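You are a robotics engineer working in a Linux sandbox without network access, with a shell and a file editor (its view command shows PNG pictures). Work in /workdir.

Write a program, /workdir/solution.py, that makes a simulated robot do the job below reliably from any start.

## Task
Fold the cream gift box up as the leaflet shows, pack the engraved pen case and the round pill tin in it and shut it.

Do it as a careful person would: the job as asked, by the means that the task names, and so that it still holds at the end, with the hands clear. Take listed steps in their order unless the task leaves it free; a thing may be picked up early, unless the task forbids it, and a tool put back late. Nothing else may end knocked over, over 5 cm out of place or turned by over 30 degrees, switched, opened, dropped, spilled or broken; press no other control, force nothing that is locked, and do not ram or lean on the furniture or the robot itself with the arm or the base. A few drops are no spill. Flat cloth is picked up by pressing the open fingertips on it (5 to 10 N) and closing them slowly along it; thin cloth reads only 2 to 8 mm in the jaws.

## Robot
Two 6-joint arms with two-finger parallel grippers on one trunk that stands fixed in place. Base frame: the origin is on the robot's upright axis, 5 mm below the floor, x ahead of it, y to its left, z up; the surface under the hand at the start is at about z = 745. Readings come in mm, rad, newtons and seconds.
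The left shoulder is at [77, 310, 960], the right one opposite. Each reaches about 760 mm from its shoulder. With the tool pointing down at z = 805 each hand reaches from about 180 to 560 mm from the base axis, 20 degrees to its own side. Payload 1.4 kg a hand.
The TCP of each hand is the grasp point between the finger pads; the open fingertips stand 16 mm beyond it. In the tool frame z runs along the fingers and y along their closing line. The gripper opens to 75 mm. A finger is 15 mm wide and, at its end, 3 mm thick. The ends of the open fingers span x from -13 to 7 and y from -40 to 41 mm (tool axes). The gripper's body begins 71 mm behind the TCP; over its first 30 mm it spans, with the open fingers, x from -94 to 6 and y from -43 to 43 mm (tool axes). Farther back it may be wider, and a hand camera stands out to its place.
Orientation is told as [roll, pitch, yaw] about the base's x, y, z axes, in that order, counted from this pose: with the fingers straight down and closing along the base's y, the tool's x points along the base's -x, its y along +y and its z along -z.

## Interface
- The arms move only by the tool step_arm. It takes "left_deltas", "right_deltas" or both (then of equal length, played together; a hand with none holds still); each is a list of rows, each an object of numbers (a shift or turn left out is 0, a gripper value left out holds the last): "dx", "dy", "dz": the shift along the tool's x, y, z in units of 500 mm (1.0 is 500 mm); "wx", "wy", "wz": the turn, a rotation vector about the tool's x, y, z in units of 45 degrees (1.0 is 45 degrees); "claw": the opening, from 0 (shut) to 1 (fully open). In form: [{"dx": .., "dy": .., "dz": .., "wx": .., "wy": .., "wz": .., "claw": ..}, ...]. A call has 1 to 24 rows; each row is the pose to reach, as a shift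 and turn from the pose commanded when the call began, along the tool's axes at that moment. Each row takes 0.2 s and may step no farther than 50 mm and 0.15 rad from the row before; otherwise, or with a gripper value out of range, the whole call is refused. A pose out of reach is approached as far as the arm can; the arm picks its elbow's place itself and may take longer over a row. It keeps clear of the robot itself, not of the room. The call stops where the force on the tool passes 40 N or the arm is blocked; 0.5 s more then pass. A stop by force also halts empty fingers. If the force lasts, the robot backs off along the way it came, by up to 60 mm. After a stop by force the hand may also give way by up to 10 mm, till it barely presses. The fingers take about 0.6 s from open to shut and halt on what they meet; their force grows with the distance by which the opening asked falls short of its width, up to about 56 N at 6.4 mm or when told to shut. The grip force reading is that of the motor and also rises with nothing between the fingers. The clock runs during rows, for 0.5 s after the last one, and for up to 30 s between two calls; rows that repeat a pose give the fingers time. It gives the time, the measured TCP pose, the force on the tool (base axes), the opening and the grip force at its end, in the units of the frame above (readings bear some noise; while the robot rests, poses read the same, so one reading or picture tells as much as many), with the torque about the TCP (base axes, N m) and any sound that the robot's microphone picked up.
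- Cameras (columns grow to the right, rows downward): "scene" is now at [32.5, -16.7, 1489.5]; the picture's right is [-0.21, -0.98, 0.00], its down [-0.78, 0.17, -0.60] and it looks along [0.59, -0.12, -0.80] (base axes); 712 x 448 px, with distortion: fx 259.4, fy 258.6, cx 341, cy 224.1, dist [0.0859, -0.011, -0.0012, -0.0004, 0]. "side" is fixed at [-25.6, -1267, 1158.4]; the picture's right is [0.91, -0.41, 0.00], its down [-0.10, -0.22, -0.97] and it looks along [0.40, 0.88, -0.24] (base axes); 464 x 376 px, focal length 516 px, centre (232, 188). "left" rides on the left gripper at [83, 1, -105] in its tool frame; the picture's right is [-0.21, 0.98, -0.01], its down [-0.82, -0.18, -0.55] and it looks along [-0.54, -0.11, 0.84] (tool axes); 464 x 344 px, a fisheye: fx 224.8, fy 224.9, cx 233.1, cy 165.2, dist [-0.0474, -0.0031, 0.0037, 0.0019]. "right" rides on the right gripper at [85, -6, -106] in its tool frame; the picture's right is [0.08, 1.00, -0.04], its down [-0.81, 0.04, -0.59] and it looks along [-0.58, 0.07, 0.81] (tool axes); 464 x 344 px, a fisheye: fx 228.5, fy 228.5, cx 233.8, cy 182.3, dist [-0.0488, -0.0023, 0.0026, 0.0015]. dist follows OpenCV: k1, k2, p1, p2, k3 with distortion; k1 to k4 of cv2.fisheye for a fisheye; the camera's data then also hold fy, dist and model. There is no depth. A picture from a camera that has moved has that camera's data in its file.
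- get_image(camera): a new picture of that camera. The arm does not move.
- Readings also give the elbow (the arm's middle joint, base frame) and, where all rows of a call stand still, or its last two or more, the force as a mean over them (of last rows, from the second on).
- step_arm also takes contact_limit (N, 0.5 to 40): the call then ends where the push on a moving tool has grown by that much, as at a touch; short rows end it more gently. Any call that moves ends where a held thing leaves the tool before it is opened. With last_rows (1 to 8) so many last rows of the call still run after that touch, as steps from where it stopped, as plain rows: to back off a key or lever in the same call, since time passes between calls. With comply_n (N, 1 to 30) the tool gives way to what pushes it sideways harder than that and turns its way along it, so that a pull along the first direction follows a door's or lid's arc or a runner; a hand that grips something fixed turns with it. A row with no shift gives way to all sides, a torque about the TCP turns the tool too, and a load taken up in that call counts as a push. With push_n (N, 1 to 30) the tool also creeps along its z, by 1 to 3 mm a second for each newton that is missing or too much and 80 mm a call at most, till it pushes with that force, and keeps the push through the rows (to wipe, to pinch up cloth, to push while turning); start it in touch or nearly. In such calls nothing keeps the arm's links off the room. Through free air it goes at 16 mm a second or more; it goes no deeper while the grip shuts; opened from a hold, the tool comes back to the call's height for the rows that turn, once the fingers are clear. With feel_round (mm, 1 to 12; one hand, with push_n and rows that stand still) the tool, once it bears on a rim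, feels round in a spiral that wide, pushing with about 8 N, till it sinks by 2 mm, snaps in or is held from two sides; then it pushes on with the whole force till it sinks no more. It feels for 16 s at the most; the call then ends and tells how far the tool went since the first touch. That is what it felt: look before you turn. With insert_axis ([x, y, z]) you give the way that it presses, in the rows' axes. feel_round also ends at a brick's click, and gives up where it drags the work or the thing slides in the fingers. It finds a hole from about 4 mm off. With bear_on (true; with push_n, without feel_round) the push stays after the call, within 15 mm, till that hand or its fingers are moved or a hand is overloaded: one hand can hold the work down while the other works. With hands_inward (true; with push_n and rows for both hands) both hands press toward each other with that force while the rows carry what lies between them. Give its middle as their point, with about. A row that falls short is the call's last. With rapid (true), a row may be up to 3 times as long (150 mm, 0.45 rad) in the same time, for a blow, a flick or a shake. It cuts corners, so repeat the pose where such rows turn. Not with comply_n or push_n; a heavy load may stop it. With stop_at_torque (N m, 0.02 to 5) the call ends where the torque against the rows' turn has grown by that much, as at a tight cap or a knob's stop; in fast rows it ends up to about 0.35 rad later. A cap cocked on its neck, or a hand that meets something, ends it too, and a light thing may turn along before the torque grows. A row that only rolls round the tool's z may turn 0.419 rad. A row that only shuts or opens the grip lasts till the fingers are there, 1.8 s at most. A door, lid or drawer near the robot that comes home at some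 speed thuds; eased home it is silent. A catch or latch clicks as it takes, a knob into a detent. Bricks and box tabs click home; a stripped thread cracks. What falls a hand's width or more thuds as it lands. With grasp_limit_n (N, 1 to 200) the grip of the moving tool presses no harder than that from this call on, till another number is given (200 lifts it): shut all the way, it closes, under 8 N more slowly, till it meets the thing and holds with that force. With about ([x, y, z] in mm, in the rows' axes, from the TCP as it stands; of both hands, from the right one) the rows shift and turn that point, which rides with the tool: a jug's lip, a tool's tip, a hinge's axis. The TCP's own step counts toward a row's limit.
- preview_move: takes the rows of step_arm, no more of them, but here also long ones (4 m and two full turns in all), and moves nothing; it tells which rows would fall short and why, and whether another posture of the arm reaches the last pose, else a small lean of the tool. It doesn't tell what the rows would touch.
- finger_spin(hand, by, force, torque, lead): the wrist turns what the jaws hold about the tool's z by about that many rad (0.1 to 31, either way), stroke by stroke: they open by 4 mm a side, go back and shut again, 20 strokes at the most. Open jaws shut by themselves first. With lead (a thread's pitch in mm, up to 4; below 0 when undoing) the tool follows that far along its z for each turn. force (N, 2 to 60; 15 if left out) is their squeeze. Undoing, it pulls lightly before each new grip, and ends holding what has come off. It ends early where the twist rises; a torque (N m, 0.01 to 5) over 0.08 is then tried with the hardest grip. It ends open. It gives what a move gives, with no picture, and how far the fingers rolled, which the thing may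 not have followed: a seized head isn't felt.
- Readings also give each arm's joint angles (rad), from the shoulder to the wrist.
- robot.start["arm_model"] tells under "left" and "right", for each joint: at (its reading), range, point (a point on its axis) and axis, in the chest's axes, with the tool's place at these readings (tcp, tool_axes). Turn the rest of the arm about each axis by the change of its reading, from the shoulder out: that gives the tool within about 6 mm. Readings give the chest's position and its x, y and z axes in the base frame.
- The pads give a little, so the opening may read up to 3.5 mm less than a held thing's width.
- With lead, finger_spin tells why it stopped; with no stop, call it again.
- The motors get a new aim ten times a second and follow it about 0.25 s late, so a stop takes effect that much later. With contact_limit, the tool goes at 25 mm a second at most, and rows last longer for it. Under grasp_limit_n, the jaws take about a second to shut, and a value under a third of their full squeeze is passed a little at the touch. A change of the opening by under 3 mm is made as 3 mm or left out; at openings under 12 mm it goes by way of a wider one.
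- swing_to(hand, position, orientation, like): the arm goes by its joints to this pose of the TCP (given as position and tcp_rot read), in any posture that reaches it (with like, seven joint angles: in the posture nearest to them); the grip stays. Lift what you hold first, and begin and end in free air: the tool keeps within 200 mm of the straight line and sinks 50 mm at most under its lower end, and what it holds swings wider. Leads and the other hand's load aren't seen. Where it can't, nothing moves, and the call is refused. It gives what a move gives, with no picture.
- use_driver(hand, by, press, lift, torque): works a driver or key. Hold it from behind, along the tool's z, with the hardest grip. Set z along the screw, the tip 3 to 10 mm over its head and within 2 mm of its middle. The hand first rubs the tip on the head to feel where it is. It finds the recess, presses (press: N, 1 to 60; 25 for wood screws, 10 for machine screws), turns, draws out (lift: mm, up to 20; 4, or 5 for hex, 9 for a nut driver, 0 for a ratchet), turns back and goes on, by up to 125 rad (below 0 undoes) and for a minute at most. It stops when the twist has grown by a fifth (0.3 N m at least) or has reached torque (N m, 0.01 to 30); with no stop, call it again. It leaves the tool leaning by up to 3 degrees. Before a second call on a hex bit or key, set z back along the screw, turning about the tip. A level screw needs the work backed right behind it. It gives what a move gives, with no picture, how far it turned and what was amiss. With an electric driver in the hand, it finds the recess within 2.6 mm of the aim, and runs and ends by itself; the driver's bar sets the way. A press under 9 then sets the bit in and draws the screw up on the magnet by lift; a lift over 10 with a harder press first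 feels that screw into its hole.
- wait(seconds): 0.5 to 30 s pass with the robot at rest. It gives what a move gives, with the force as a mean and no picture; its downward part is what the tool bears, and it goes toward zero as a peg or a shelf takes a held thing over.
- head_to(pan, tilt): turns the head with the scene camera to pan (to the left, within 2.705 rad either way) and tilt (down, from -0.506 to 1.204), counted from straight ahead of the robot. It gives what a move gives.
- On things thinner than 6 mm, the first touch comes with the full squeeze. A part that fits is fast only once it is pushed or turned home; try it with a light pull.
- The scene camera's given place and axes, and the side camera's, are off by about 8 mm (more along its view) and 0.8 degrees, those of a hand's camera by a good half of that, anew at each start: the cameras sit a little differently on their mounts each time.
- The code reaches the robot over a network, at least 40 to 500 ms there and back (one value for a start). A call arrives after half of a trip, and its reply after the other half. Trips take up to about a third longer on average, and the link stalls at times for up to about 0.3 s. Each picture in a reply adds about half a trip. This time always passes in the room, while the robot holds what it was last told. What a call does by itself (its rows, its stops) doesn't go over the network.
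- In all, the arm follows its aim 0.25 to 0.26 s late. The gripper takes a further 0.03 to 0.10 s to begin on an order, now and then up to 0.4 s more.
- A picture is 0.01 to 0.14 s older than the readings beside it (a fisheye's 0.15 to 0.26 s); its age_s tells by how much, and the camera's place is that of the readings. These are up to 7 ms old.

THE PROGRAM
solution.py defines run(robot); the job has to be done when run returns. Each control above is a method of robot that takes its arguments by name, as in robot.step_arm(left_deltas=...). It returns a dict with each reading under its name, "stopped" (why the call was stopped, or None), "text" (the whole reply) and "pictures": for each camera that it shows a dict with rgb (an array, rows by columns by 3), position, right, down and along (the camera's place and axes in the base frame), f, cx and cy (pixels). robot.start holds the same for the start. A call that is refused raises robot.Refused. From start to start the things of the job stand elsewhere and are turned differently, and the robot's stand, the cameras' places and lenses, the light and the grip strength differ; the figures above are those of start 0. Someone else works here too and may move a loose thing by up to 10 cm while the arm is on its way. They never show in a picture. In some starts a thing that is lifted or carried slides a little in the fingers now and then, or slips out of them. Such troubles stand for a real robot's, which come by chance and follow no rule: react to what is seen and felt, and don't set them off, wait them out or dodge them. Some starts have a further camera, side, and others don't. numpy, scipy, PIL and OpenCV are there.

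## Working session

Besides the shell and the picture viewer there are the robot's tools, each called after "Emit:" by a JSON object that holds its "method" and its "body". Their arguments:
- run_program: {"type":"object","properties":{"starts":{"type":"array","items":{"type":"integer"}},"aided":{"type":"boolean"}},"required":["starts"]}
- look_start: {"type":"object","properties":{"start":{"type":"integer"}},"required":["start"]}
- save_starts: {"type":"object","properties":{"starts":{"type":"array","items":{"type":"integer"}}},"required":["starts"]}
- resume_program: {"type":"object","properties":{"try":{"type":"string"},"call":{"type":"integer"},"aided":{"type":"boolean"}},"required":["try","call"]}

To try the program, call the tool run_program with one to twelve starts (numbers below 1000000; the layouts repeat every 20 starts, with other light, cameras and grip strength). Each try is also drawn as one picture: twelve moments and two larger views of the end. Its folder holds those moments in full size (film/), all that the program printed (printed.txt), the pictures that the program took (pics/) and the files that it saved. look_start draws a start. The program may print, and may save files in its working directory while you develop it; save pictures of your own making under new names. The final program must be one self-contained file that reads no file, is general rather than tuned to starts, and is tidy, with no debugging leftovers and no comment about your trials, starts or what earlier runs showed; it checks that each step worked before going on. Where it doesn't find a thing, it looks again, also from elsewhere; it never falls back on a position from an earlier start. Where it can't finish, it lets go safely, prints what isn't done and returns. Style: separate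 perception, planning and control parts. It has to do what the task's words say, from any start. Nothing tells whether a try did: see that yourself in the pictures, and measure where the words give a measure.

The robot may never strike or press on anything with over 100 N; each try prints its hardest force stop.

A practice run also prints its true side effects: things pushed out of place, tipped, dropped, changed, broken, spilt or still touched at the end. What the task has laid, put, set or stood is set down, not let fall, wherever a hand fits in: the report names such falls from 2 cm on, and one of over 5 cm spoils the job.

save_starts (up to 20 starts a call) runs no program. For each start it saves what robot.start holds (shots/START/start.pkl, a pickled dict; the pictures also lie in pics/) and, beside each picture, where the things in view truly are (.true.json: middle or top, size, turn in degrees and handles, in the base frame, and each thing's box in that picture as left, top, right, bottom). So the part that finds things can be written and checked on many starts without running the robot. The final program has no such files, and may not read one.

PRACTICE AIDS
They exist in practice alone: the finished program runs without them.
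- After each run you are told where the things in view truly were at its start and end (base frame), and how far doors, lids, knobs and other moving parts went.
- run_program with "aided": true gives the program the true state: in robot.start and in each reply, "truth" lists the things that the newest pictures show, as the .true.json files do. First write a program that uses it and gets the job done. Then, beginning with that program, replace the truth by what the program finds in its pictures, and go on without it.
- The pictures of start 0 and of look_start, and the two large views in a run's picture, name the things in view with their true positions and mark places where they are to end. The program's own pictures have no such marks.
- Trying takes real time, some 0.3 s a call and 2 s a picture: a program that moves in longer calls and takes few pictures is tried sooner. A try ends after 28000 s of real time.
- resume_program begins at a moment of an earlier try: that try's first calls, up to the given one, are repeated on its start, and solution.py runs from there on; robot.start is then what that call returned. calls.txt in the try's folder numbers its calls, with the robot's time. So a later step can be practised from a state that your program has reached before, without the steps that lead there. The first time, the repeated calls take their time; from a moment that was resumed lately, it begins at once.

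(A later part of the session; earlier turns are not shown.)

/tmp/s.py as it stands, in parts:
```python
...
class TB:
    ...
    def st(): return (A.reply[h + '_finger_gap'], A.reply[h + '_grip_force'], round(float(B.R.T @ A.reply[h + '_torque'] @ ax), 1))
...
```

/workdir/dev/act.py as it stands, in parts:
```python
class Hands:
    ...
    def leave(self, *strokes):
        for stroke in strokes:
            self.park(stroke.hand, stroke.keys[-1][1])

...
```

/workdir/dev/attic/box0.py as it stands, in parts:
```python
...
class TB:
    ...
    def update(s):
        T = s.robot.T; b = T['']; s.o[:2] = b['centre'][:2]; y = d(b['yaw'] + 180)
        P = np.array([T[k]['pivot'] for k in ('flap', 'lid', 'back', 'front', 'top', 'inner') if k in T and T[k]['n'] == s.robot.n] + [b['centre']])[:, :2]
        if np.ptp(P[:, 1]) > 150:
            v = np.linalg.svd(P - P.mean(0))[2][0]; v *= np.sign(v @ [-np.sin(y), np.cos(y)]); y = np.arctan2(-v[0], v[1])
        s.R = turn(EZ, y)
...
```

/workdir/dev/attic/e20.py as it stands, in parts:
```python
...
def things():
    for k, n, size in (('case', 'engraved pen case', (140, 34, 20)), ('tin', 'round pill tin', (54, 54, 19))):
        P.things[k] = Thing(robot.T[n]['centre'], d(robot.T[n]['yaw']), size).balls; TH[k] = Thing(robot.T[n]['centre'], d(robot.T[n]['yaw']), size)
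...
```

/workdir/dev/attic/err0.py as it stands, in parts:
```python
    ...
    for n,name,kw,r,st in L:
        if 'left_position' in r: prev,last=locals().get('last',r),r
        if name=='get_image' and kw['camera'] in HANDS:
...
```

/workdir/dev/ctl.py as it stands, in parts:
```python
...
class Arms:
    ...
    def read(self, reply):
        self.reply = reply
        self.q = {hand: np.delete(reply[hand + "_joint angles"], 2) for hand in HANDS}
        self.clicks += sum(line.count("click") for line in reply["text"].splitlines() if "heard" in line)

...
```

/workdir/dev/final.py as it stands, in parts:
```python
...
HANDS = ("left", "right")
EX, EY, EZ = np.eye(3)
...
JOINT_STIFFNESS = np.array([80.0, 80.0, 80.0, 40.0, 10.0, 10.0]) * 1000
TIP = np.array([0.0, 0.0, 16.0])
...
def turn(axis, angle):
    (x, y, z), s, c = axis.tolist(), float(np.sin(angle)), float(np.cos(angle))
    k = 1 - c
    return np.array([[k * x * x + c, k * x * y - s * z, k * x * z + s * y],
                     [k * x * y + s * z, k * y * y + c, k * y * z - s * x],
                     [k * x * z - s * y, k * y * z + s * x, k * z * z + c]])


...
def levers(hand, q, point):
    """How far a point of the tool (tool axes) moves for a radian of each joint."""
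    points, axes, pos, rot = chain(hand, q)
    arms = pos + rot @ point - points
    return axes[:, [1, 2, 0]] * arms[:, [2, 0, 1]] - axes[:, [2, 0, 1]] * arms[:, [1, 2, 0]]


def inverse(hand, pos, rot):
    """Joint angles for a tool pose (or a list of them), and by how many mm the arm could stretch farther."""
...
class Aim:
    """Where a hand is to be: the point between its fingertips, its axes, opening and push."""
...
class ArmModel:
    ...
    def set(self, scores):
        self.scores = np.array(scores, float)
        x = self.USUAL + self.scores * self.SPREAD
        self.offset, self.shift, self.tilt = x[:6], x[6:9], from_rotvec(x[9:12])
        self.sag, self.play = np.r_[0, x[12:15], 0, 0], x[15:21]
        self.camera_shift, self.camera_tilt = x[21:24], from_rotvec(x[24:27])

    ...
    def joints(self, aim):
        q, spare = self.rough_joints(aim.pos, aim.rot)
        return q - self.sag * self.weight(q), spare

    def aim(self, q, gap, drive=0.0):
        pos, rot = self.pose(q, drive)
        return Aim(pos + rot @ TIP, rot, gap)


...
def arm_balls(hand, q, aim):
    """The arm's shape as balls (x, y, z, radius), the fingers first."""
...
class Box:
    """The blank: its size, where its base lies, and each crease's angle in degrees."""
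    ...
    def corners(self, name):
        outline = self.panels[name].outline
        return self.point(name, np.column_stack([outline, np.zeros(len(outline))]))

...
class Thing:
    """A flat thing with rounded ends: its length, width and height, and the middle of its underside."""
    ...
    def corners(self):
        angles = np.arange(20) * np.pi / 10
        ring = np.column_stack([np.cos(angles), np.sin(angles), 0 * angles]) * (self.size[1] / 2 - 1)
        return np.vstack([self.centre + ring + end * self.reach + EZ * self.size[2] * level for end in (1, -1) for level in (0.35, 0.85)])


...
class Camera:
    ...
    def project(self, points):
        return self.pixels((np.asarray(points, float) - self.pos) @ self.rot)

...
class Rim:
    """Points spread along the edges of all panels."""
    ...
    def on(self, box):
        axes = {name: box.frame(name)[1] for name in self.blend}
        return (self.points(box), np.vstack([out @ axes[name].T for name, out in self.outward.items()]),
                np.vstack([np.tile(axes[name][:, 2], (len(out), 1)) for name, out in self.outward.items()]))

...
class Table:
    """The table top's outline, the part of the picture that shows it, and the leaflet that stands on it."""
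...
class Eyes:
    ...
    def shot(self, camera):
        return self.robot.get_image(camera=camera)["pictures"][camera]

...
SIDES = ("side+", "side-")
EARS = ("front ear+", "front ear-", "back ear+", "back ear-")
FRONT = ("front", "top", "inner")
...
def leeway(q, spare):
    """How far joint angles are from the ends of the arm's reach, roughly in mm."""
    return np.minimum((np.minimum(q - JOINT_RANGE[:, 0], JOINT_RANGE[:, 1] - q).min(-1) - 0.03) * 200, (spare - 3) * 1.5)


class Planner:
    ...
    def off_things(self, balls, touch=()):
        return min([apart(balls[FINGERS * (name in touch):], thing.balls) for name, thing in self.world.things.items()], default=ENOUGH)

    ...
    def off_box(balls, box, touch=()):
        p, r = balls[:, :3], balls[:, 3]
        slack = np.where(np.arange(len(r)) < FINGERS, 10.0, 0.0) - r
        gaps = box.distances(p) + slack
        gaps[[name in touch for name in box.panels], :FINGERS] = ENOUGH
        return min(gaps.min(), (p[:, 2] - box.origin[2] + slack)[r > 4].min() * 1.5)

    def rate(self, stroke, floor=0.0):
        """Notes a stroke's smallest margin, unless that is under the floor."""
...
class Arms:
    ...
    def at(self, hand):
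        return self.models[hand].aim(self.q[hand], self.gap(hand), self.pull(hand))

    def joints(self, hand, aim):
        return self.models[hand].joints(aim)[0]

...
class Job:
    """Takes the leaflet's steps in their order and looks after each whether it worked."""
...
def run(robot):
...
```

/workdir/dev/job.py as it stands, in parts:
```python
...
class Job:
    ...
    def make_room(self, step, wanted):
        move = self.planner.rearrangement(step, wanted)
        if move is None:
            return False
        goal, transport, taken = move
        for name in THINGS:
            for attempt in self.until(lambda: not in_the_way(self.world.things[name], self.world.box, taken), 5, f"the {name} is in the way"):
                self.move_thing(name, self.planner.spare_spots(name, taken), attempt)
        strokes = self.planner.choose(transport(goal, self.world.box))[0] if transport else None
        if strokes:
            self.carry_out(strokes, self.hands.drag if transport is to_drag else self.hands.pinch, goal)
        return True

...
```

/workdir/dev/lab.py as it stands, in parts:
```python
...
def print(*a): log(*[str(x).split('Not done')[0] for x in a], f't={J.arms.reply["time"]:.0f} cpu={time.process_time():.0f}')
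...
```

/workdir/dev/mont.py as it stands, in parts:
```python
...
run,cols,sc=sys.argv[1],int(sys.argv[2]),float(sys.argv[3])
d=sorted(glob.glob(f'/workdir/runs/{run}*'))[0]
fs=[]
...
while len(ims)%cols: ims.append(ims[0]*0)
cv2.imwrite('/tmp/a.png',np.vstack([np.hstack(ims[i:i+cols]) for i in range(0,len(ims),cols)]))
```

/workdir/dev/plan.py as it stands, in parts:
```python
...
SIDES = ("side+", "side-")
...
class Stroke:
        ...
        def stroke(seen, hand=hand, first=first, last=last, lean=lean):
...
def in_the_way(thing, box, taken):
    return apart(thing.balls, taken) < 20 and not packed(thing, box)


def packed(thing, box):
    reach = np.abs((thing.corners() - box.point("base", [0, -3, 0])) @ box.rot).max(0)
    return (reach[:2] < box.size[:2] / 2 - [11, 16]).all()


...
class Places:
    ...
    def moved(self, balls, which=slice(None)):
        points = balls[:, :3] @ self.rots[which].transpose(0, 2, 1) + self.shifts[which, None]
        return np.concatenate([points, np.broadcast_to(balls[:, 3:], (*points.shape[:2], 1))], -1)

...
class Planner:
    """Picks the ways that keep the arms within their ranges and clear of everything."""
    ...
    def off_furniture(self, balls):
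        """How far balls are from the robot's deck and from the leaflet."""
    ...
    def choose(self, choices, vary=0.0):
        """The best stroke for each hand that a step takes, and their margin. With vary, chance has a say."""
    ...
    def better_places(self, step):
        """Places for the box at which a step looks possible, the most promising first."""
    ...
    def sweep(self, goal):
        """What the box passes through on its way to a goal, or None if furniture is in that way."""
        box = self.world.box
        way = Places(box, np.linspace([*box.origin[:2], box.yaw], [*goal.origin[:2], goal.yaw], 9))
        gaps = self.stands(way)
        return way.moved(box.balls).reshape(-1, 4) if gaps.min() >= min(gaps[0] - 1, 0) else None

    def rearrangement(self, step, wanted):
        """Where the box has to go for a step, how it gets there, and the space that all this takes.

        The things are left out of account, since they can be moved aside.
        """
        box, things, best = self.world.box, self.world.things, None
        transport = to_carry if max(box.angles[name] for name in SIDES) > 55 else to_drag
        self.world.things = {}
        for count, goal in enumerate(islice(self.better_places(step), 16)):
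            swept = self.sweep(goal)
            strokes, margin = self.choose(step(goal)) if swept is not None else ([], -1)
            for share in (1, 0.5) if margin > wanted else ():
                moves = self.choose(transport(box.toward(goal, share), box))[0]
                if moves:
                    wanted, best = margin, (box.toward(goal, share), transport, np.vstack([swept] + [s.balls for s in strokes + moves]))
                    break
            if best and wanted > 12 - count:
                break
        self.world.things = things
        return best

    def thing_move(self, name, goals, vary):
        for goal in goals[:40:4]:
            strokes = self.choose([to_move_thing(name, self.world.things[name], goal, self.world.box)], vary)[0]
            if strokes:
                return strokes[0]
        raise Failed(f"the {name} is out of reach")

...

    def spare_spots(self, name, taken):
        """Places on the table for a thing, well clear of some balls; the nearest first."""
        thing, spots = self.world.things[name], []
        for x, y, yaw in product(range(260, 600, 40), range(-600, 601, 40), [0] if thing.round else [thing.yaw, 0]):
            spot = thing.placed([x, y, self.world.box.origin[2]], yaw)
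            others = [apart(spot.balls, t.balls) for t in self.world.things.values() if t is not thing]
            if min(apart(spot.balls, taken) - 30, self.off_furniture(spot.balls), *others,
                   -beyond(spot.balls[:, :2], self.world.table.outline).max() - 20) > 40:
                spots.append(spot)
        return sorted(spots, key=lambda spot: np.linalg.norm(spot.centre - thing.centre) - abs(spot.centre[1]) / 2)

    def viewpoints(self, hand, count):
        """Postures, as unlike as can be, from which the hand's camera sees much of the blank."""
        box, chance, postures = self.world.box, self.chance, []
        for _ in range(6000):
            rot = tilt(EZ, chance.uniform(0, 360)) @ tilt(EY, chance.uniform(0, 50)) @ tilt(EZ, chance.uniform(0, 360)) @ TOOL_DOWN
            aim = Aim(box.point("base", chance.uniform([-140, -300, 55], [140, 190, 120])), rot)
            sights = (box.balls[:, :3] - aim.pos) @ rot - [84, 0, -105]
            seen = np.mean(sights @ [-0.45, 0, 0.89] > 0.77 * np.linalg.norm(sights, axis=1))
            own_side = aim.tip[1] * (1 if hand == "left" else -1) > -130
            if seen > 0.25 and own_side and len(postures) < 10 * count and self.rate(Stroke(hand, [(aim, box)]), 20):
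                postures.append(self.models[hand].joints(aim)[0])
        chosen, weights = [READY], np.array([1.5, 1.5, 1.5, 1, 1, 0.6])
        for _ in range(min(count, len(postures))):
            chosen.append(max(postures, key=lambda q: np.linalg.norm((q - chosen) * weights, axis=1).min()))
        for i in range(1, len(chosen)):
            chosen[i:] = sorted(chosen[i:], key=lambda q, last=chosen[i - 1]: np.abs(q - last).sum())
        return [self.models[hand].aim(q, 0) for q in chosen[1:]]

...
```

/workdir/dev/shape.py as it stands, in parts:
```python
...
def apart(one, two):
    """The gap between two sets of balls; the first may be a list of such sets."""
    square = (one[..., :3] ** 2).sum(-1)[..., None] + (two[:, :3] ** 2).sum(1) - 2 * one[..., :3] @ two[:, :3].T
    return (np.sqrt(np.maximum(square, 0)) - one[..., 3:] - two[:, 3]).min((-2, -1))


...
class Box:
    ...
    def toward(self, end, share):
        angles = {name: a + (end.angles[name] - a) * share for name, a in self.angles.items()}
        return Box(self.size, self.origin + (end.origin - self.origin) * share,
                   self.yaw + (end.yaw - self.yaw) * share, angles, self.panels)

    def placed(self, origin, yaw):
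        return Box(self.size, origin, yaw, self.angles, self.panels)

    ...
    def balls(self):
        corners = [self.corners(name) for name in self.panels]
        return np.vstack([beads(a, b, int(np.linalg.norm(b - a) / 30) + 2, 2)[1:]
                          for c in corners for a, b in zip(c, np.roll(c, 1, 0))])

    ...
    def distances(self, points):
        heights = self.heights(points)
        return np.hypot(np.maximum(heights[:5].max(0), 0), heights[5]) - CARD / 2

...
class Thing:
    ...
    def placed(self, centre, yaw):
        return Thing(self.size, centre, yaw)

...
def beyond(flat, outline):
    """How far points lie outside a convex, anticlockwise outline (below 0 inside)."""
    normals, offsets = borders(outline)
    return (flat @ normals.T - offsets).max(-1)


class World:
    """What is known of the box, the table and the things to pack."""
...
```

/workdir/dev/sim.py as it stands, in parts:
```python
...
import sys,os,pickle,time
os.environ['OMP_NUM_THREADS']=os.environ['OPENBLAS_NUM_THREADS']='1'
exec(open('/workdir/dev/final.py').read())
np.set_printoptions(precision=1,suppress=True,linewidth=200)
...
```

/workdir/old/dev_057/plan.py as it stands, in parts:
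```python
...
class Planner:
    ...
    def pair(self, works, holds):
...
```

```bash
cd /workdir/dev; python3 - <<'P'
s=open('plan.py').read()
s=s.replace("    return apart(thing.balls, taken) < 20 and not packed(thing, box)","    return apart(thing.balls, taken) < np.clip(apart(thing.balls, box.balls), 8, 18) and not packed(thing, box)")
s=s.replace("return way.moved(box.balls).reshape(-1, 4) if","return way.moved(box.balls)[1:].reshape(-1, 4) if")
a=s.index('    def rearrangement('); b=s.index('    def thing_move(')
s=s[:a]+'''    def rearrangement(self, step, wanted):
        """Where the box has to go for a step, how it gets there, and the space that the things have to leave."""
        box, bare, best = self.world.box, Planner(self.models, self.world.without_things()), None
        transport = to_carry if max(box.angles[name] for name in SIDES) > 55 else to_drag
        for count, goal in enumerate(islice(self.better_places(step), 20)):
            swept = self.sweep(goal)
            strokes, margin = bare.choose(step(goal)) if swept is not None else ([], -1)
            for stop in (goal, box.toward(goal, 0.5)) if margin > wanted else ():
                moves = bare.choose(transport(stop, box))[0]
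                taken = np.vstack([swept] + [stroke.balls for stroke in strokes + moves])
                if moves and all(self.spare_spots(name, taken) for name, thing in self.world.things.items() if in_the_way(thing, box, taken)):
                    wanted, best = margin, (stop, transport, taken)
                    break
            if best and wanted > 12 - count:
                break
        return best

'''+s[b:]
a=s.index('    def spare_spots('); b=s.index('    def viewpoints(')
s=s[:a]+'''    def spare_spots(self, name, taken):
        """Places for a thing on its side of the table that are clear of some balls; the best first."""
        world, thing, rated = self.world, self.world.things[name], []
        taken = np.vstack([taken, world.box.balls] + [t.balls for t in world.things.values() if t is not thing])
        for x, y, yaw in product(range(270, 560, 35), range(250, 640, 35), [0] if thing.round else [thing.yaw, 0]):
            spot = thing.placed([x, np.copysign(y, thing.centre[1] - world.box.origin[1]), world.box.origin[2]], yaw)
            gap = min(apart(spot.balls, taken), self.off_furniture(spot.balls), -beyond(spot.balls[:, :2], world.table.outline).max() - 20)
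            if gap > 28 and world.box.distances(spot.centre[None]).min() > 20:
                rated.append((np.linalg.norm(spot.centre - thing.centre) / 3 - min(gap, 100), spot))
        return [spot for _, spot in sorted(rated, key=lambda pair: pair[0])]

'''+s[b:]
s=s.replace("for goal in goals[:40:4]:","for goal in goals[::len(goals) // 15 + 1]:")
open('plan.py','w').write(s)
s=open('shape.py').read()
s+='''
    def without_things(self):
        bare = World()
        bare.box, bare.table, bare.doubt = self.box, self.table, self.doubt
        return bare
'''
open('shape.py','w').write(s)
s=open('job.py').read()
s=s.replace("[0] if transport else None","[0]")
open('job.py','w').write(s)
P
bash mk lab.py; bash simall 4 19 14 7
```

```text
4: [lift:s->drag401,-11,-1] <pen case>305,-530> [lift:s+>372,71,-7] [turn:be->382,41,5] [crease_top>none] crease_top=3 [lift:w+>375,60,0] [lift:w->415,46,-3] [fold:w+>412,73,-14] [fold:w->397,71,6] Stopped because the pen case is out of reach. shut 496 calls 1313 s, cpu 13 
19: [rais:s+>drag300,42,11] [lift:s->382,27,-18] [turn:fe+>352,12,-13] [turn:be->461,198,-30] [lift:inner>433,163,-26] [crease_top>332,154,3] <pill tin>305,390> [lift:w->478,302,-25] [raise_back>338,140,3] [fold:w+>335,245,9] [fold:w->354,249,16] [shut>375,60,0] OK shut 568 calls 1569 s, cpu 18 
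14: [lift:s->392,-20,-9] <pen case>340,-600> [turn:fe+>374,-9,-7] [turn:be->400,-35,-5] [crease_top>375,60,-0] [lift:w+>335,45,2] [lift:w->403,22,-4] [fold:w+>409,34,-14] [fold:w->397,71,6] OK shut 547 calls 1464 s, cpu 14 
7: [rais:s+>drag323,52,-25] [lift:s->378,65,-23] [turn:fe+>364,94,-10] [turn:be->380,133,-3] [crease_top>none] crease_top=4 [lift:w->394,132,-5] OK shut 508 calls 1372 s, cpu 15 
```

Emit:
{"method": "run_program", "body": {"starts": [2,5,7,17], "aided": true}}

```text
start 2: the program ran to its end; ended at 1274 s after 466 calls; force stops 0; side effects: none; picture: runs/058_start2/film.png
truly, at the start (base frame, mm): cream gift box middle [381.0, 112.0, 740.0], turned -168.0 degrees; engraved pen case middle [459.0, -290.0, 749.0], turned 173.0 degrees; cream gift box inside top [381.0, 110.0, 742.0], turned -168.0 degrees; round pill tin middle [393.0, 386.0, 748.0], turned 4.0 degrees; cream gift box wall top middle [354.0, 241.0, 740.0], turned to -0.0 degrees (shut 90.0, open 0.0); cream gift box front wall middle [360.0, 215.0, 740.0], turned to -0.0 degrees (shut 90.0, open 0.0); cream gift box inner wall middle [349.0, 267.0, 740.0], turned to 0.0 degrees (shut 90.0, open 0.0); cream gift box left front ear middle [478.0, 242.0, 740.0], turned to -0.0 degrees (shut 90.0, open 0.0); cream gift box right front ear middle [240.0, 193.0, 740.0], turned to -0.0 degrees (shut 90.0, open 0.0); cream gift box left side middle [500.0, 136.0, 740.0], turned to 0.0 degrees (shut 90.0, open 0.0); cream gift box right side middle [262.0, 88.0, 740.0], turned to 0.0 degrees (shut 90.0, open 0.0); cream gift box back wall middle [402.0, 9.0, 740.0], turned to -0.0 degrees (shut 90.0, open 0.0); cream gift box left back ear middle [521.0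, 34.0, 740.0], turned to 0.0 degrees (shut 90.0, open 0.0); cream gift box right back ear middle [283.0, -15.0, 740.0], turned to 0.0 degrees (shut 90.0, open 0.0); cream gift box lid flap middle [441.0, -182.0, 740.0], turned to 0.0 degrees (shut 90.0, open 0.0); cream gift box lid middle [422.0, -89.0, 740.0], turned to 0.0 degrees (shut 90.0, open 0.0)
truly, at the end (base frame, mm): cream gift box middle [386.0, 94.0, 740.0], turned -176.0 degrees; engraved pen case middle [459.0, -290.0, 749.0], turned 173.0 degrees; cream gift box inside top [386.0, 92.0, 742.0], turned -176.0 degrees; round pill tin middle [393.0, 386.0, 748.0], turned 4.0 degrees; cream gift box inner wall middle [376.0, 252.0, 740.0], turned to 0.3 degrees (shut 90.0, open 0.0); cream gift box wall top middle [377.0, 225.0, 740.0], turned to 0.1 degrees (shut 90.0, open 0.0); cream gift box left front ear middle [452.0, 176.0, 767.0], turned to 90.2 degrees (shut 90.0, open 0.0); cream gift box lid flap middle [406.0, -206.0, 740.0], turned to 0.0 degrees (shut 90.0, open 0.0); cream gift box front wall middle [379.0, 199.0, 740.0], turned to -0.1 degrees (shut 90.0, open 0.0); cream gift box right front ear middle [263.0, 186.0, 765.0], turned to -42.5 degrees (shut 90.0, open 0.0)
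truly, parts that move: cream gift box wall top turns from 90 (shut) to 0 (open) degrees: -0 at the start, -0 to 0.2 on the way, 0.1 at the end; cream gift box front wall turns from 90 (shut) to 0 (open) degrees: -0 at the start, -0.8 to 0.1 on the way, -0.1 at the end; cream gift box inner wall turns from 90 (shut) to 0 (open) degrees: 0 at the start, 0 to 0.5 on the way, 0.3 at the end; cream gift box left front ear turns from 90 (shut) to 0 (open) degrees: -0 at the start, -12.3 to 156.1 on the way, 90.2 at the end; cream gift box right front ear turns from 90 (shut) to 0 (open) degrees: -0 at the start, -75.1 to -0 on the way, -42.5 at the end; cream gift box left side turns from 90 (shut) to 0 (open) degrees: 0 at the start, 0 to 140.2 on the way, 83 at the end; cream gift box right side turns from 90 (shut) to 0 (open) degrees: 0 at the start, 0 to 159.6 on the way, 93.1 at the end; cream gift box back wall turns from 90 (shut) to 0 (open) degrees: -0 at the start, -0.4 to 0.2 on the way, 0 at the end

start 5: the program ran to its end; ended at 550 s after 252 calls; force stops 0; side effects: none; picture: runs/058_start5/film.png
truly, at the start (base frame, mm): cream gift box middle [483.0, 115.0, 744.0], turned -178.0 degrees; engraved pen case middle [570.0, -352.0, 753.0], turned -76.0 degrees; cream gift box inside top [483.0, 113.0, 746.0], turned -178.0 degrees; round pill tin middle [433.0, 456.0, 753.0], turned 110.0 degrees; cream gift box right back ear middle [364.0, -2.0, 744.0], turned to 0.0 degrees (shut 90.0, open 0.0); cream gift box right lid wing middle [377.0, -114.0, 744.0], turned to 0.0 degrees (shut 90.0, open 0.0); cream gift box right side middle [361.0, 112.0, 744.0], turned to 0.0 degrees (shut 90.0, open 0.0); cream gift box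 right front ear middle [358.0, 225.0, 744.0], turned to -0.0 degrees (shut 90.0, open 0.0); cream gift box back wall middle [486.0, 1.0, 744.0], turned to -0.0 degrees (shut 90.0, open 0.0); cream gift box lid middle [489.0, -108.0, 744.0], turned to 0.0 degrees (shut 90.0, open 0.0); cream gift box front wall middle [480.0, 229.0, 744.0], turned to -0.0 degrees (shut 90.0, open 0.0); cream gift box wall top middle [479.0, 258.0, 744.0], turned to -0.0 degrees (shut 90.0, open 0.0); cream gift box lid flap middle [492.0, -212.0, 744.0], turned to 0.0 degrees (shut 90.0, open 0.0); cream gift box inner wall middle [478.0, 287.0, 744.0], turned to -0.0 degrees (shut 90.0, open 0.0); cream gift box left lid wing middle [600.0, -108.0, 744.0], turned to 0.0 degrees (shut 90.0, open 0.0); cream gift box left back ear middle [608.0, 5.0, 744.0], turned to 0.0 degrees (shut 90.0, open 0.0)
truly, at the end (base frame, mm): cream gift box middle [488.0, 114.0, 744.0], turned -177.0 degrees; engraved pen case middle [570.0, -352.0, 753.0], turned -76.0 degrees; cream gift box inside top [488.0, 112.0, 746.0], turned -177.0 degrees; round pill tin middle [433.0, 456.0, 753.0], turned 110.0 degrees; cream gift box right front ear middle [370.0, 213.0, 772.0], turned to -45.2 degrees (shut 90.0, open 0.0); cream gift box inner wall middle [480.0, 285.0, 744.0], turned to -0.0 degrees (shut 90.0, open 0.0); cream gift box wall top middle [481.0, 257.0, 744.0], turned to -0.0 degrees (shut 90.0, open 0.0); cream gift box front wall middle [483.0, 228.0, 744.0], turned to 0.0 degrees (shut 90.0, open 0.0)
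truly, parts that move: cream gift box right back ear turns from 90 (shut) to 0 (open) degrees: 0 at the start, -78.9 to 0 on the way, -45.2 at the end; cream gift box right lid wing turns from 90 (shut) to 0 (open) degrees: 0 at the start, 0 to 0 on the way, 0 at the end; cream gift box right side turns from 90 (shut) to 0 (open) degrees: 0 at the start, 0 to 161.3 on the way, 96.6 at the end; cream gift box right front ear turns from 90 (shut) to 0 (open) degrees: -0 at the start, -78.9 to -0 on the way, -45.2 at the end; cream gift box back wall turns from 90 (shut) to 0 (open) degrees: -0 at the start, -0 to -0 on the way, -0 at the end; cream gift box lid turns from 90 (shut) to 0 (open) degrees: 0 at the start, 0 to 0 on the way, 0 at the end; cream gift box front wall turns from 90 (shut) to 0 (open) degrees: -0 at the start, -0 to -0 on the way, 0 at the end; cream gift box wall top turns from 90 (shut) to 0 (open) degrees: -0 at the start, -0 to -0 on the way, -0 at the end

start 7: the program ran to its end; ended at 1021 s after 394 calls; force stops 0; side effects: none; picture: runs/058_start7/film.png
truly, at the start (base frame, mm): cream gift box middle [360.0, 168.0, 750.0], turned 171.0 degrees; engraved pen case middle [490.0, -247.0, 759.0], turned 24.0 degrees; cream gift box inside top [360.0, 166.0, 752.0], turned 171.0 degrees; round pill tin middle [209.0, 352.0, 759.0], turned 171.0 degrees; cream gift box right front ear middle [262.0, 291.0, 750.0], turned to -0.0 degrees (shut 90.0, open 0.0); cream gift box front wall middle [378.0, 275.0, 750.0], turned to -0.0 degrees (shut 90.0, open 0.0); cream gift box right side middle [245.0, 186.0, 750.0], turned to 0.0 degrees (shut 90.0, open 0.0); cream gift box wall top middle [383.0, 305.0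, 750.0], turned to -0.0 degrees (shut 90.0, open 0.0); cream gift box inner wall middle [387.0, 334.0, 750.0], turned to -0.0 degrees (shut 90.0, open 0.0); cream gift box right back ear middle [228.0, 80.0, 750.0], turned to 0.0 degrees (shut 90.0, open 0.0); cream gift box left front ear middle [493.0, 253.0, 750.0], turned to -0.0 degrees (shut 90.0, open 0.0); cream gift box back wall middle [343.0, 60.0, 750.0], turned to -0.0 degrees (shut 90.0, open 0.0); cream gift box left side middle [476.0, 149.0, 750.0], turned to 0.0 degrees (shut 90.0, open 0.0); cream gift box lid flap middle [310.0, -139.0, 750.0], turned to 0.0 degrees (shut 90.0, open 0.0); cream gift box left back ear middle [458.0, 43.0, 750.0], turned to 0.0 degrees (shut 90.0, open 0.0); cream gift box right lid wing middle [220.0, -28.0, 750.0], turned to 0.0 degrees (shut 90.0, open 0.0)
truly, at the end (base frame, mm): cream gift box middle [402.0, 169.0, 751.0], turned 158.0 degrees; engraved pen case middle [490.0, -247.0, 759.0], turned 24.0 degrees; cream gift box inside top [401.0, 168.0, 752.0], turned 158.0 degrees; round pill tin middle [209.0, 352.0, 759.0], turned 171.0 degrees; cream gift box right front ear middle [372.0, 265.0, 778.0], turned to 90.4 degrees (shut 90.0, open 0.0); cream gift box inner wall middle [464.0, 327.0, 751.0], turned to 0.0 degrees (shut 90.0, open 0.0); cream gift box wall top middle [453.0, 299.0, 751.0], turned to -0.0 degrees (shut 90.0, open 0.0); cream gift box front wall middle [442.0, 271.0, 751.0], turned to 0.3 degrees (shut 90.0, open 0.0); cream gift box right side middle [318.0, 203.0, 778.0], turned to 88.2 degrees (shut 90.0, open 0.0); cream gift box left front ear middle [535.0, 228.0, 777.0], turned to -25.2 degrees (shut 90.0, open 0.0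)
truly, parts that move: cream gift box right front ear turns from 90 (shut) to 0 (open) degrees: -0 at the start, -50 to 157.5 on the way, 90.4 at the end; cream gift box front wall turns from 90 (shut) to 0 (open) degrees: -0 at the start, -0 to 0.4 on the way, 0.3 at the end; cream gift box right side turns from 90 (shut) to 0 (open) degrees: 0 at the start, 0 to 154.9 on the way, 88.2 at the end; cream gift box wall top turns from 90 (shut) to 0 (open) degrees: -0 at the start, -0 to -0 on the way, -0 at the end; cream gift box inner wall turns from 90 (shut) to 0 (open) degrees: -0 at the start, -0 to -0 on the way, 0 at the end; cream gift box right back ear turns from 90 (shut) to 0 (open) degrees: 0 at the start, -59.1 to 0.2 on the way, -31.3 at the end; cream gift box left front ear turns from 90 (shut) to 0 (open) degrees: -0 at the start, -48.2 to -0 on the way, -25.2 at the end; cream gift box back wall turns from 90 (shut) to 0 (open) degrees: -0 at the start, -1.2 to -0 on the way, -0 at the end

start 17: the program ran to its end; ended at 684 s after 319 calls; force stops 0; side effects: none; picture: runs/058_start17/film.png
truly, at the start (base frame, mm): cream gift box middle [424.0, 104.0, 737.0], turned 24.0 degrees; engraved pen case middle [435.0, -277.0, 746.0], turned -1.0 degrees; cream gift box inside top [423.0, 106.0, 739.0], turned 24.0 degrees; round pill tin middle [569.0, 345.0, 746.0], turned -81.0 degrees; cream gift box left front ear middle [351.0, -51.0, 737.0], turned to -0.0 degrees (shut 90.0, open 0.0); cream gift box left side middle [305.0, 51.0, 737.0], turned to 0.0 degrees (shut 90.0, open 0.0); cream gift box wall top middle [481.0, -24.0, 737.0], turned to -0.0 degrees (shut 90.0, open 0.0); cream gift box inner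 wall middle [493.0, -51.0, 737.0], turned to -0.0 degrees (shut 90.0, open 0.0); cream gift box lid flap middle [294.0, 394.0, 737.0], turned to 0.0 degrees (shut 90.0, open 0.0); cream gift box front wall middle [469.0, 3.0, 737.0], turned to -0.0 degrees (shut 90.0, open 0.0); cream gift box left back ear middle [261.0, 152.0, 737.0], turned to 0.0 degrees (shut 90.0, open 0.0); cream gift box lid middle [336.0, 302.0, 737.0], turned to -0.0 degrees (shut 90.0, open 0.0); cream gift box left lid wing middle [225.0, 256.0, 737.0], turned to 0.0 degrees (shut 90.0, open 0.0); cream gift box right lid wing middle [443.0, 354.0, 737.0], turned to 0.0 degrees (shut 90.0, open 0.0); cream gift box back wall middle [379.0, 205.0, 737.0], turned to -0.0 degrees (shut 90.0, open 0.0); cream gift box right front ear middle [588.0, 56.0, 737.0], turned to -0.0 degrees (shut 90.0, open 0.0)
truly, at the end (base frame, mm): cream gift box middle [424.0, 105.0, 737.0], turned 24.0 degrees; engraved pen case middle [435.0, -277.0, 746.0], turned -1.0 degrees; cream gift box inside top [423.0, 107.0, 739.0], turned 24.0 degrees; round pill tin middle [569.0, 345.0, 746.0], turned -81.0 degrees; cream gift box right lid wing middle [444.0, 355.0, 737.0], turned to 0.0 degrees (shut 90.0, open 0.0); cream gift box lid flap middle [296.0, 395.0, 737.0], turned to 0.0 degrees (shut 90.0, open 0.0); cream gift box right back ear middle [479.0, 250.0, 763.0], turned to -7.4 degrees (shut 90.0, open 0.0); cream gift box lid middle [337.0, 303.0, 737.0], turned to 0.0 degrees (shut 90.0, open 0.0); cream gift box back wall middle [379.0, 207.0, 737.0], turned to -0.0 degrees (shut 90.0, open 0.0); cream gift box left lid wing middle [226.0, 258.0, 737.0], turned to 0.0 degrees (shut 90.0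, open 0.0)
truly, parts that move: cream gift box left front ear turns from 90 (shut) to 0 (open) degrees: -0 at the start, -78.9 to -0 on the way, -45 at the end; cream gift box left side turns from 90 (shut) to 0 (open) degrees: 0 at the start, 0 to 161 on the way, 96.1 at the end; cream gift box wall top turns from 90 (shut) to 0 (open) degrees: -0 at the start, -0 to -0 on the way, -0 at the end; cream gift box inner wall turns from 90 (shut) to 0 (open) degrees: -0 at the start, -0 to -0 on the way, -0 at the end; cream gift box lid flap turns from 90 (shut) to 0 (open) degrees: 0 at the start, 0 to 0 on the way, 0 at the end; cream gift box front wall turns from 90 (shut) to 0 (open) degrees: -0 at the start, -0 to -0 on the way, 0 at the end; cream gift box left back ear turns from 90 (shut) to 0 (open) degrees: 0 at the start, -78.6 to 0 on the way, -44.9 at the end; cream gift box lid turns from 90 (shut) to 0 (open) degrees: -0 at the start, -0 to -0 on the way, 0 at the end
```

```bash
cd /workdir; bash dev/out 4
```

```text
== 058_start2
0.93 0.54 cal [196.7 163.6 46.7] [376.8 115.4 739.5] 12 99396687799699677767877998777 #103 see case [9 -2] see tin [-3 2] 
lift:s+ l25 -> s+=16^37 #123
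rais:s+ l25/25 -> s+=83^140 #157
lift:s- l19 -> s-=13^37 #175
rais:s- r12/25 -> s-=94^160~66 fe-=-40^0~0 be-=-40^0~0 misfit[0.8 7.5] #206
rais:s- r25/20 -> s-=95^159~66 misfit[0.5 7.7] #232
rais:s- r25/25 -> s-=95^159~65 misfit[0.9 7.6] #262
rais:s- r25/25 -> s-=95^160~75 misfit[0 9] #293
turn:fe+ l25/25 -> fe+=90^156~94 misfit[0 8.6] #310
[turn:fe->406,101,2] STOP#316(the card is not between the fingers) -> at 380,116,13 misfit[0 9] #323
[turn:fe->395,113,-1] -> misfit[0.1 7.6] #334
turn:fe- l25/25 STOP#342(the card is not between the fingers) -> fe-=-43^0~112 misfit[0 7.8] #352
[turn:be+>332,85,8] -> #363
turn:be+ r20/25 -> be+=90^156 #381
[turn:be->383,97,5] -> misfit[0.2 7.8] #392
turn:be- l19/25 STOP#400(the card is not between the fingers) -> be-=-43^0~2 misfit[0.2 8.1] #410
turn:be- l19/25 STOP#418(the card is not between the fingers) -> be-=-43^0~2 misfit[0.2 7.9] #428
turn:be- l19/25 STOP#436(the card is not between the fingers) -> be-=-43^0~2 misfit[0.3 7 ] #446
turn:be- l19/25 STOP#454(the card is not between the fingers) -> s-=93~71 be-=-43^0~2 misfit[0.3 7.2] #464
Stopped because the back ear- doesn't stay in t=1274 cpu=55
== 058_start5
0.98 0.56 cal [192.5 176 52 ] [491.7 115.2 742.5] 2 95869898998566798569698986897 #100 see case [8 -2] see tin [-2 1] 
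lift:s- l25 -> s-=11^32 #119
rais:s- r25/25 -> s-=96^161~70 fe-=-45^0~0 be-=-45^0~0 misfit[0 7.5] #158
rais:s- r25/25 -> s-=96^161~71 misfit[0 7.4] #198
[lift:s+>396,91,-2] STOP#204(the card is not between the fingers) -> s-=97~64 at 494,114,3 misfit[0 7.2] #211
[lift:s+>384,88,-2] STOP#217(the card is not between the fingers) -> at 495,114,3 misfit[0.1 7.2] #224
[lift:s+>388,95,-5] STOP#230(the card is not between the fingers) -> at 496,114,3 misfit[0 7.3] #237
[lift:s+>392,87,-2] STOP#243(the card is not between the fingers) -> at 497,114,3 misfit[0 7] #250
Stopped because there is no room for the hands t=550 cpu=31
== 058_start7
0.95 0.45 cal [180.7 164.4 54.1] [363.2 173.1 745.1] -8 99676767878867998967989798789 #101 see case [4 -1] see tin [587 -882] 
lift:s+ l25 -> s+=13^38 #120
[rais:s+>drag301,150,7] -> at 331,159,-2 #129
[rais:s+>drag330,161,13] -> at 335,161,3 #138
rais:s+ l24/8 -> s+=91^153 fe+=-25^0~96 be+=-28^0~0 misfit[5.9 6.4] #174
[lift:s->384,149,3] MOVED? 6 -> misfit[6 5.2] #186
lift:s- l10 MOVED? 7 -> s-=14^38 misfit[5.9 5.2] #204
[rais:s->417,131,-9] MOVED? 6 -> misfit[5.2 5.4] #215
rais:s- l24/13 -> s-=92^155~79 fe-=-27^0~0 be-=-33^0~0 misfit[5 10] #253
turn:fe- l25/25 MOVED? 6 -> s-=88~79 fe-=90^158~-1 misfit[5.1 5.7] #270
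turn:fe- l25/25 MOVED? 6 STOP#277(the card is not between the fingers) -> fe-=90~-1 misfit[5.2 5.6] #286
turn:fe- l25/25 MOVED? 6 STOP#293(the card is not between the fingers) -> fe-=90 misfit[5.2 5.6] #302
[turn:be+>400,165,-21] MOVED? 5 -> misfit[5.8 6.2] #312
turn:be+ l25/13 MOVED? 6 STOP#321(the card is not between the fingers) -> be+=-28^0~0 misfit[5.6 5.9] #332
turn:be+ l25/15 MOVED? 6 STOP#341(the card is not between the fingers) -> be+=-28^0~0 misfit[5.8 5.6] #352
turn:be+ l25/16 MOVED? 6 STOP#361(the card is not between the fingers) -> be+=-28^0~6 misfit[5 8.1] #372
turn:be+ l25/18 STOP#381(the card is not between the fingers) -> be+=-28^0~0 misfit[5.8 5.9] #392
Stopped because the back ear+ doesn't stay in t=1021 cpu=60
== 058_start17
0.56 0.77 cal [207.2 168.4 53.5] [427.5 104.1 736.9] 204 75567764974756655866889687957 #100 see case [3 -5] see tin [1 -3] 
lift:s+ l25 -> s+=14^36 #119
rais:s+ r24/25 -> s+=91^153~67 fe+=-22^0~0 be+=-28^0~0 misfit[0 8.9] #153
rais:s+ r25/25 -> s+=96^161~78 fe+=-45^0~0 be+=-45^0~0 misfit[0 6.1] #192
lift:s- l16 -> s-=15^36 misfit[0 6.2] #210
rais:s- l6/25 -> s+=96~65 s-=85^144 fe-=-10^0~0 be-=-7~0 misfit[1.2 5.6] #245
turn:fe+ r25/25 STOP#253(the card is not between the fingers) -> fe+=-45^0~6 misfit[0.9 5.8] #263
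turn:fe+ r25/25 STOP#271(the card is not between the fingers) -> fe+=-45^0~6 misfit[0.9 6 ] #281
turn:fe+ r25/25 STOP#289(the card is not between the fingers) -> fe+=-45^0~7 misfit[1 5.6] #299
turn:fe+ r25/25 STOP#307(the card is not between the fingers) -> fe+=-45^0~6 misfit[1 5.6] #317
Stopped because the front ear+ doesn't stay in t=684 cpu=23
```

```bash
cd /workdir/dev; cat > off.py <<'P'
import pickle,glob,json,os,sys,time,zlib
os.environ['OMP_NUM_THREADS']=os.environ['OPENBLAS_NUM_THREADS']='1'
exec(open('/workdir/dev/final.py').read())
np.set_printoptions(precision=1,suppress=True,linewidth=200)
SHORT = {'lid flap':'flap','right front ear':'front ear-','left front ear':'front ear+','right back ear':'back ear-','left back ear':'back ear+','left lid wing':'wing+','right lid wing':'wing-','lid':'lid','inner wall':'inner','wall top':'top','front wall':'front','back wall':'back','left side':'side+','right side':'side-','engraved pen case':'pen case','round pill tin':'pill tin'}
def nick(k): return k.replace('ront ear', 'e').replace('ack ear', 'e').replace('side', 's').replace('wing', 'w')
def I(v): return ','.join(str(int(round(x))) for x in np.ravel(v))
def items(f):
    with open(f,'rb') as f:
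        while True:
            try: yield pickle.load(f)
            except (EOFError,pickle.UnpicklingError): return
class Run:
    def __init__(s,name):
        s.dir=sorted(glob.glob('/workdir/runs/'+name.replace(':','_start')))[0]; s.L={}; s.T={}; T={}; s.last={}
        for e in items(s.dir+'/log.pkl'):
            s.L[e[0]]=e
            for t in e[3].get('truth') or []:
                k=t['name'].replace('cream gift box','').strip(); T[SHORT.get(k,k)]=dict(t,n=e[0])
            if 'left_position' in e[3]: last=e[3]
            s.T[e[0]]=dict(T); s.last[e[0]]=last
        s.S=dict(items(s.dir+'/states.pkl')) if os.path.exists(s.dir+'/states.pkl') else {}
    def state(s,n): return s.S[max([k for k in s.S if k<=n] or [min(s.S)])]
    def job(s,n,before=None):
        """A Job as it was at call n; its robot replays the pictures from n on."""
        S=s.state(n if before is None else before); run=s
        class Rb:
            start=s.last[n]; k=n; Refused=KeyError
            def get_image(r,camera): return run.L[min(k for k,e in run.L.items() if k>=r.k and e[1]=='get_image' and e[2]['camera']==camera)][3]
            def head_to(r,**k): pass
            wait=head_to
        J=Job(Rb()); w,A,E=J.world,J.arms,J.eyes; st=s.L[n][4] or S
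        w.box=Box(*S['box']); w.table=Table.__new__(Table); vars(w.table).update(S['table']); w.things={k:Thing(*t) for k,t in S['things'].items()}; w.doubt=0
        for h in HANDS: A.models[h].set(S['scores'][h]); A.sent[h]=Aim(**st['sent'][h]); A.aim[h]=Aim(**st['aim'][h])
        A.drive=st['drive']; E.first=World(); E.first.pos,E.first.rot,E.first.bloom=S['cam']; E.height,E.rim=w.box.origin[2],Rim(w.box)
        return J
    def own(s,c):
        G=s.state(0)['gauge']; return turn(EZ,G['yaw'])@(np.array(c)-G['true'])+G['mine']
    def truebox(s,n):
        S=s.state(n); T=s.T[n]; b=Box(*S['box']); y=np.radians(T['']['yaw']+180)+S['gauge']['yaw']; y+=2*np.pi*np.round((b.yaw-y)/2/np.pi)
        return Box(b.size,[*s.own(T['']['centre'])[:2],b.origin[2]],y,{k:t['now'] for k,t in T.items() if 'now' in t})
def felt(A,h):
    J=levers(h,A.q[h],TIP); w=1/(A.FRICTION*JOINT_STIFFNESS); strain=inverse(h,A.sent[h].pos,A.sent[h].rot)[0]-A.q[h]
    return np.linalg.lstsq(J*w[:,None],(strain-A.drive[h]*A.FRICTION+A.DROOP)*JOINT_STIFFNESS*w,rcond=None)[0]
def overlay(pic,boxes,centre,S=3,w=340,h=200,things=()):
    im=cv2.resize(np.clip(pic.rgb[...,::-1],0,255).astype(np.uint8),None,fx=S,fy=S,interpolation=cv2.INTER_CUBIC)
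    for b,col in zip(boxes,((0,200,0),(255,0,0))):
        for k in b.panels: cv2.polylines(im,[np.round((pic.project(b.corners(k))+.5)*S).astype(np.int32)],True,col,1)
    for t in things: cv2.polylines(im,[cv2.convexHull(np.round((pic.project(t.corners())+.5)*S).astype(np.int32))],True,(255,255,0),1)
    if centre is None: return im
    im=cv2.copyMakeBorder(im,h,h,w,w,cv2.BORDER_CONSTANT); cx,cy=(pic.project(centre)*S).astype(int); return im[cy:cy+2*h,cx:cx+2*w].copy()
def sheet(ims,cols):
    ims=list(ims)
    while len(ims)%cols: ims.append(ims[0]*0)
    cv2.imwrite('/tmp/a.png',np.vstack([np.hstack(ims[i:i+cols]) for i in range(0,len(ims),cols)]))
def why(P,ss,n=3):
    ok=sorted([s for s in ss if P.rate(s,-150)],key=lambda s:-s.margin)
    for s in ok[:n]:
        print(s.hand,round(s.margin),round(s.cost,1),'reach,furn,things,box:',end='')
        for a,b in s.keys:
            q,sp=P.models[s.hand].joints(a); B=arm_balls(s.hand,q,a); print('  ',I([leeway(q,sp),P.off_furniture(B),P.off_things(B,s.touch),P.off_box(B,b,s.touch)]),end='')
        print()
P
cat > tr.py <<'P'
"""tr.py run:start from to hands names: per call, true angles and tip (box frame) / error / push / gap."""
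exec(open('/workdir/dev/off.py').read())
R=Run(sys.argv[1]); a,b=int(sys.argv[2]),int(sys.argv[3]); names=sys.argv[5:]; box=R.job(a).world.box
for n in range(a,b+1):
    if n not in R.L or R.L[n][1]!='step_arm': continue
    A=R.job(n).arms; T={nick(k):t for k,t in R.T[n].items()}; o=[n,I([T[k]['now'] for k in names if k in T and 'now' in T[k]])]
    if 'box' in names: o+=['b'+I((R.own(T['']['centre'])-box.origin)@box.rot)+'/%d'%T['']['tilt']]
    for k in ('pen case','pill tin'):
        if k[-4:].strip() in names and k in T: o+=[I((R.own(T[k]['centre'])-box.origin)@box.rot)+'/%d,%d'%(T[k]['yaw'],T[k]['tilt'])]
    for h in HANDS:
        if h[0] in sys.argv[4]: o+=['|',I((A.at(h).tip-box.origin)@box.rot),'e'+I((A.at(h).tip-A.aim[h].tip)@box.rot),'f'+I(felt(A,h)@box.rot),'g%.0f'%A.gap(h)]
    print(*o,R.L[n][3]['stopped'] or '')
P
python3 tr.py 058:2 130 152 l s+ fe+; python3 tr.py 058:2 186 202 r s- fe-
```

```text
130 16,0 | 116,19,9 e-1,-1,-4 f-9,1,0 g50 
131 17,0 | 115,19,11 e2,-1,-12 f-11,3,2 g50 
132 20,0 | 115,19,13 e2,-1,-10 f-12,2,3 g50 
133 24,0 | 113,19,16 e1,-1,-8 f-12,2,4 g50 
134 27,0 | 111,18,18 e1,-2,-9 f-13,3,5 g50 
135 32,0 | 111,18,23 e3,-2,-8 f-14,3,5 g50 
136 35,0 | 109,18,25 e3,-2,-9 f-14,3,6 g50 
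137 42,0 | 106,18,29 e2,-2,-7 f-14,3,7 g50 
138 47,0 | 103,17,32 e2,-3,-7 f-14,2,7 g50 
139 58,0 | 96,17,37 e0,-3,-4 f-13,2,6 g50 
140 76,0 | 83,15,42 e-5,-5,-3 f-12,2,6 g50 
141 110,0 | 64,16,40 e-9,-4,-9 f-12,4,5 g50 
142 136,-3 | 52,16,31 e0,-4,-9 f-10,4,-1 g50 
143 139,-9 | 53,16,26 e11,-4,0 f-7,3,-7 g50 
144 140,-11 | 55,16,24 e15,-4,3 f-6,2,-9 g50 
145 140,-12 | 57,16,22 e17,-4,2 f-6,3,-9 g50 
146 140,-12 | 58,17,19 e19,-3,1 f-7,3,-10 g50 
147 140,-12 | 59,17,18 e20,-3,-1 f-7,3,-10 g50 
148 140,-12 | 60,16,16 e21,-4,-2 f-8,4,-9 g50 
149 139,-11 | 62,17,16 e23,-3,-3 f-8,4,-10 g50 
150 139,-11 | 62,16,16 e22,-4,-3 f-8,5,-9 g50 
151 139,-10 | 62,16,16 e22,-4,-3 f-8,5,-9 g50 
152 83,-1 | 84,24,90 e1,4,-2 f0,0,1 g50 
186 40,0 | -105,-58,27 e-2,-8,-7 f8,2,-1 g51 
187 49,0 | -99,-58,33 e0,-8,-3 f9,3,-2 g51 
188 63,0 | -91,-57,40 e0,-7,-2 f9,5,-4 g51 
189 79,0 | -79,-58,44 e2,-8,-1 f9,5,-4 g51 
190 87,0 | -72,-59,42 e-5,-9,-3 f10,6,-8 g51 
191 100,0 | -64,-59,40 e-4,-9,-3 f11,6,-9 g51 
192 117,0 | -55,-59,36 e-3,-9,-3 f9,4,-9 g51 
193 136,-2 | -46,-58,30 e-1,-8,-2 f6,3,-9 g51 
194 141,-12 | -44,-59,26 e-5,-9,5 f9,7,-17 g50 
195 145,-24 | -43,-58,23 e-6,-8,8 f10,9,-21 g50 
196 148,-30 | -42,-59,22 e-4,-9,6 f10,8,-22 g50 
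197 150,-41 | -41,-58,21 e-3,-8,6 f9,8,-21 g50 
198 159,-71 | -39,-58,17 e-2,-8,1 f6,5,-17 g50 
199 160,-75 | -38,-59,16 e-1,-9,1 f6,5,-18 g50 
200 94,-40 | -82,-48,91 e1,2,1 f-1,-1,0 g50 
201 94,-40 | -12,-426,308 e72,83,-58 f-1,0,1 g50 
202 94,-40 | -86,-510,368 e-2,-1,2 f1,0,-1 g50 
```

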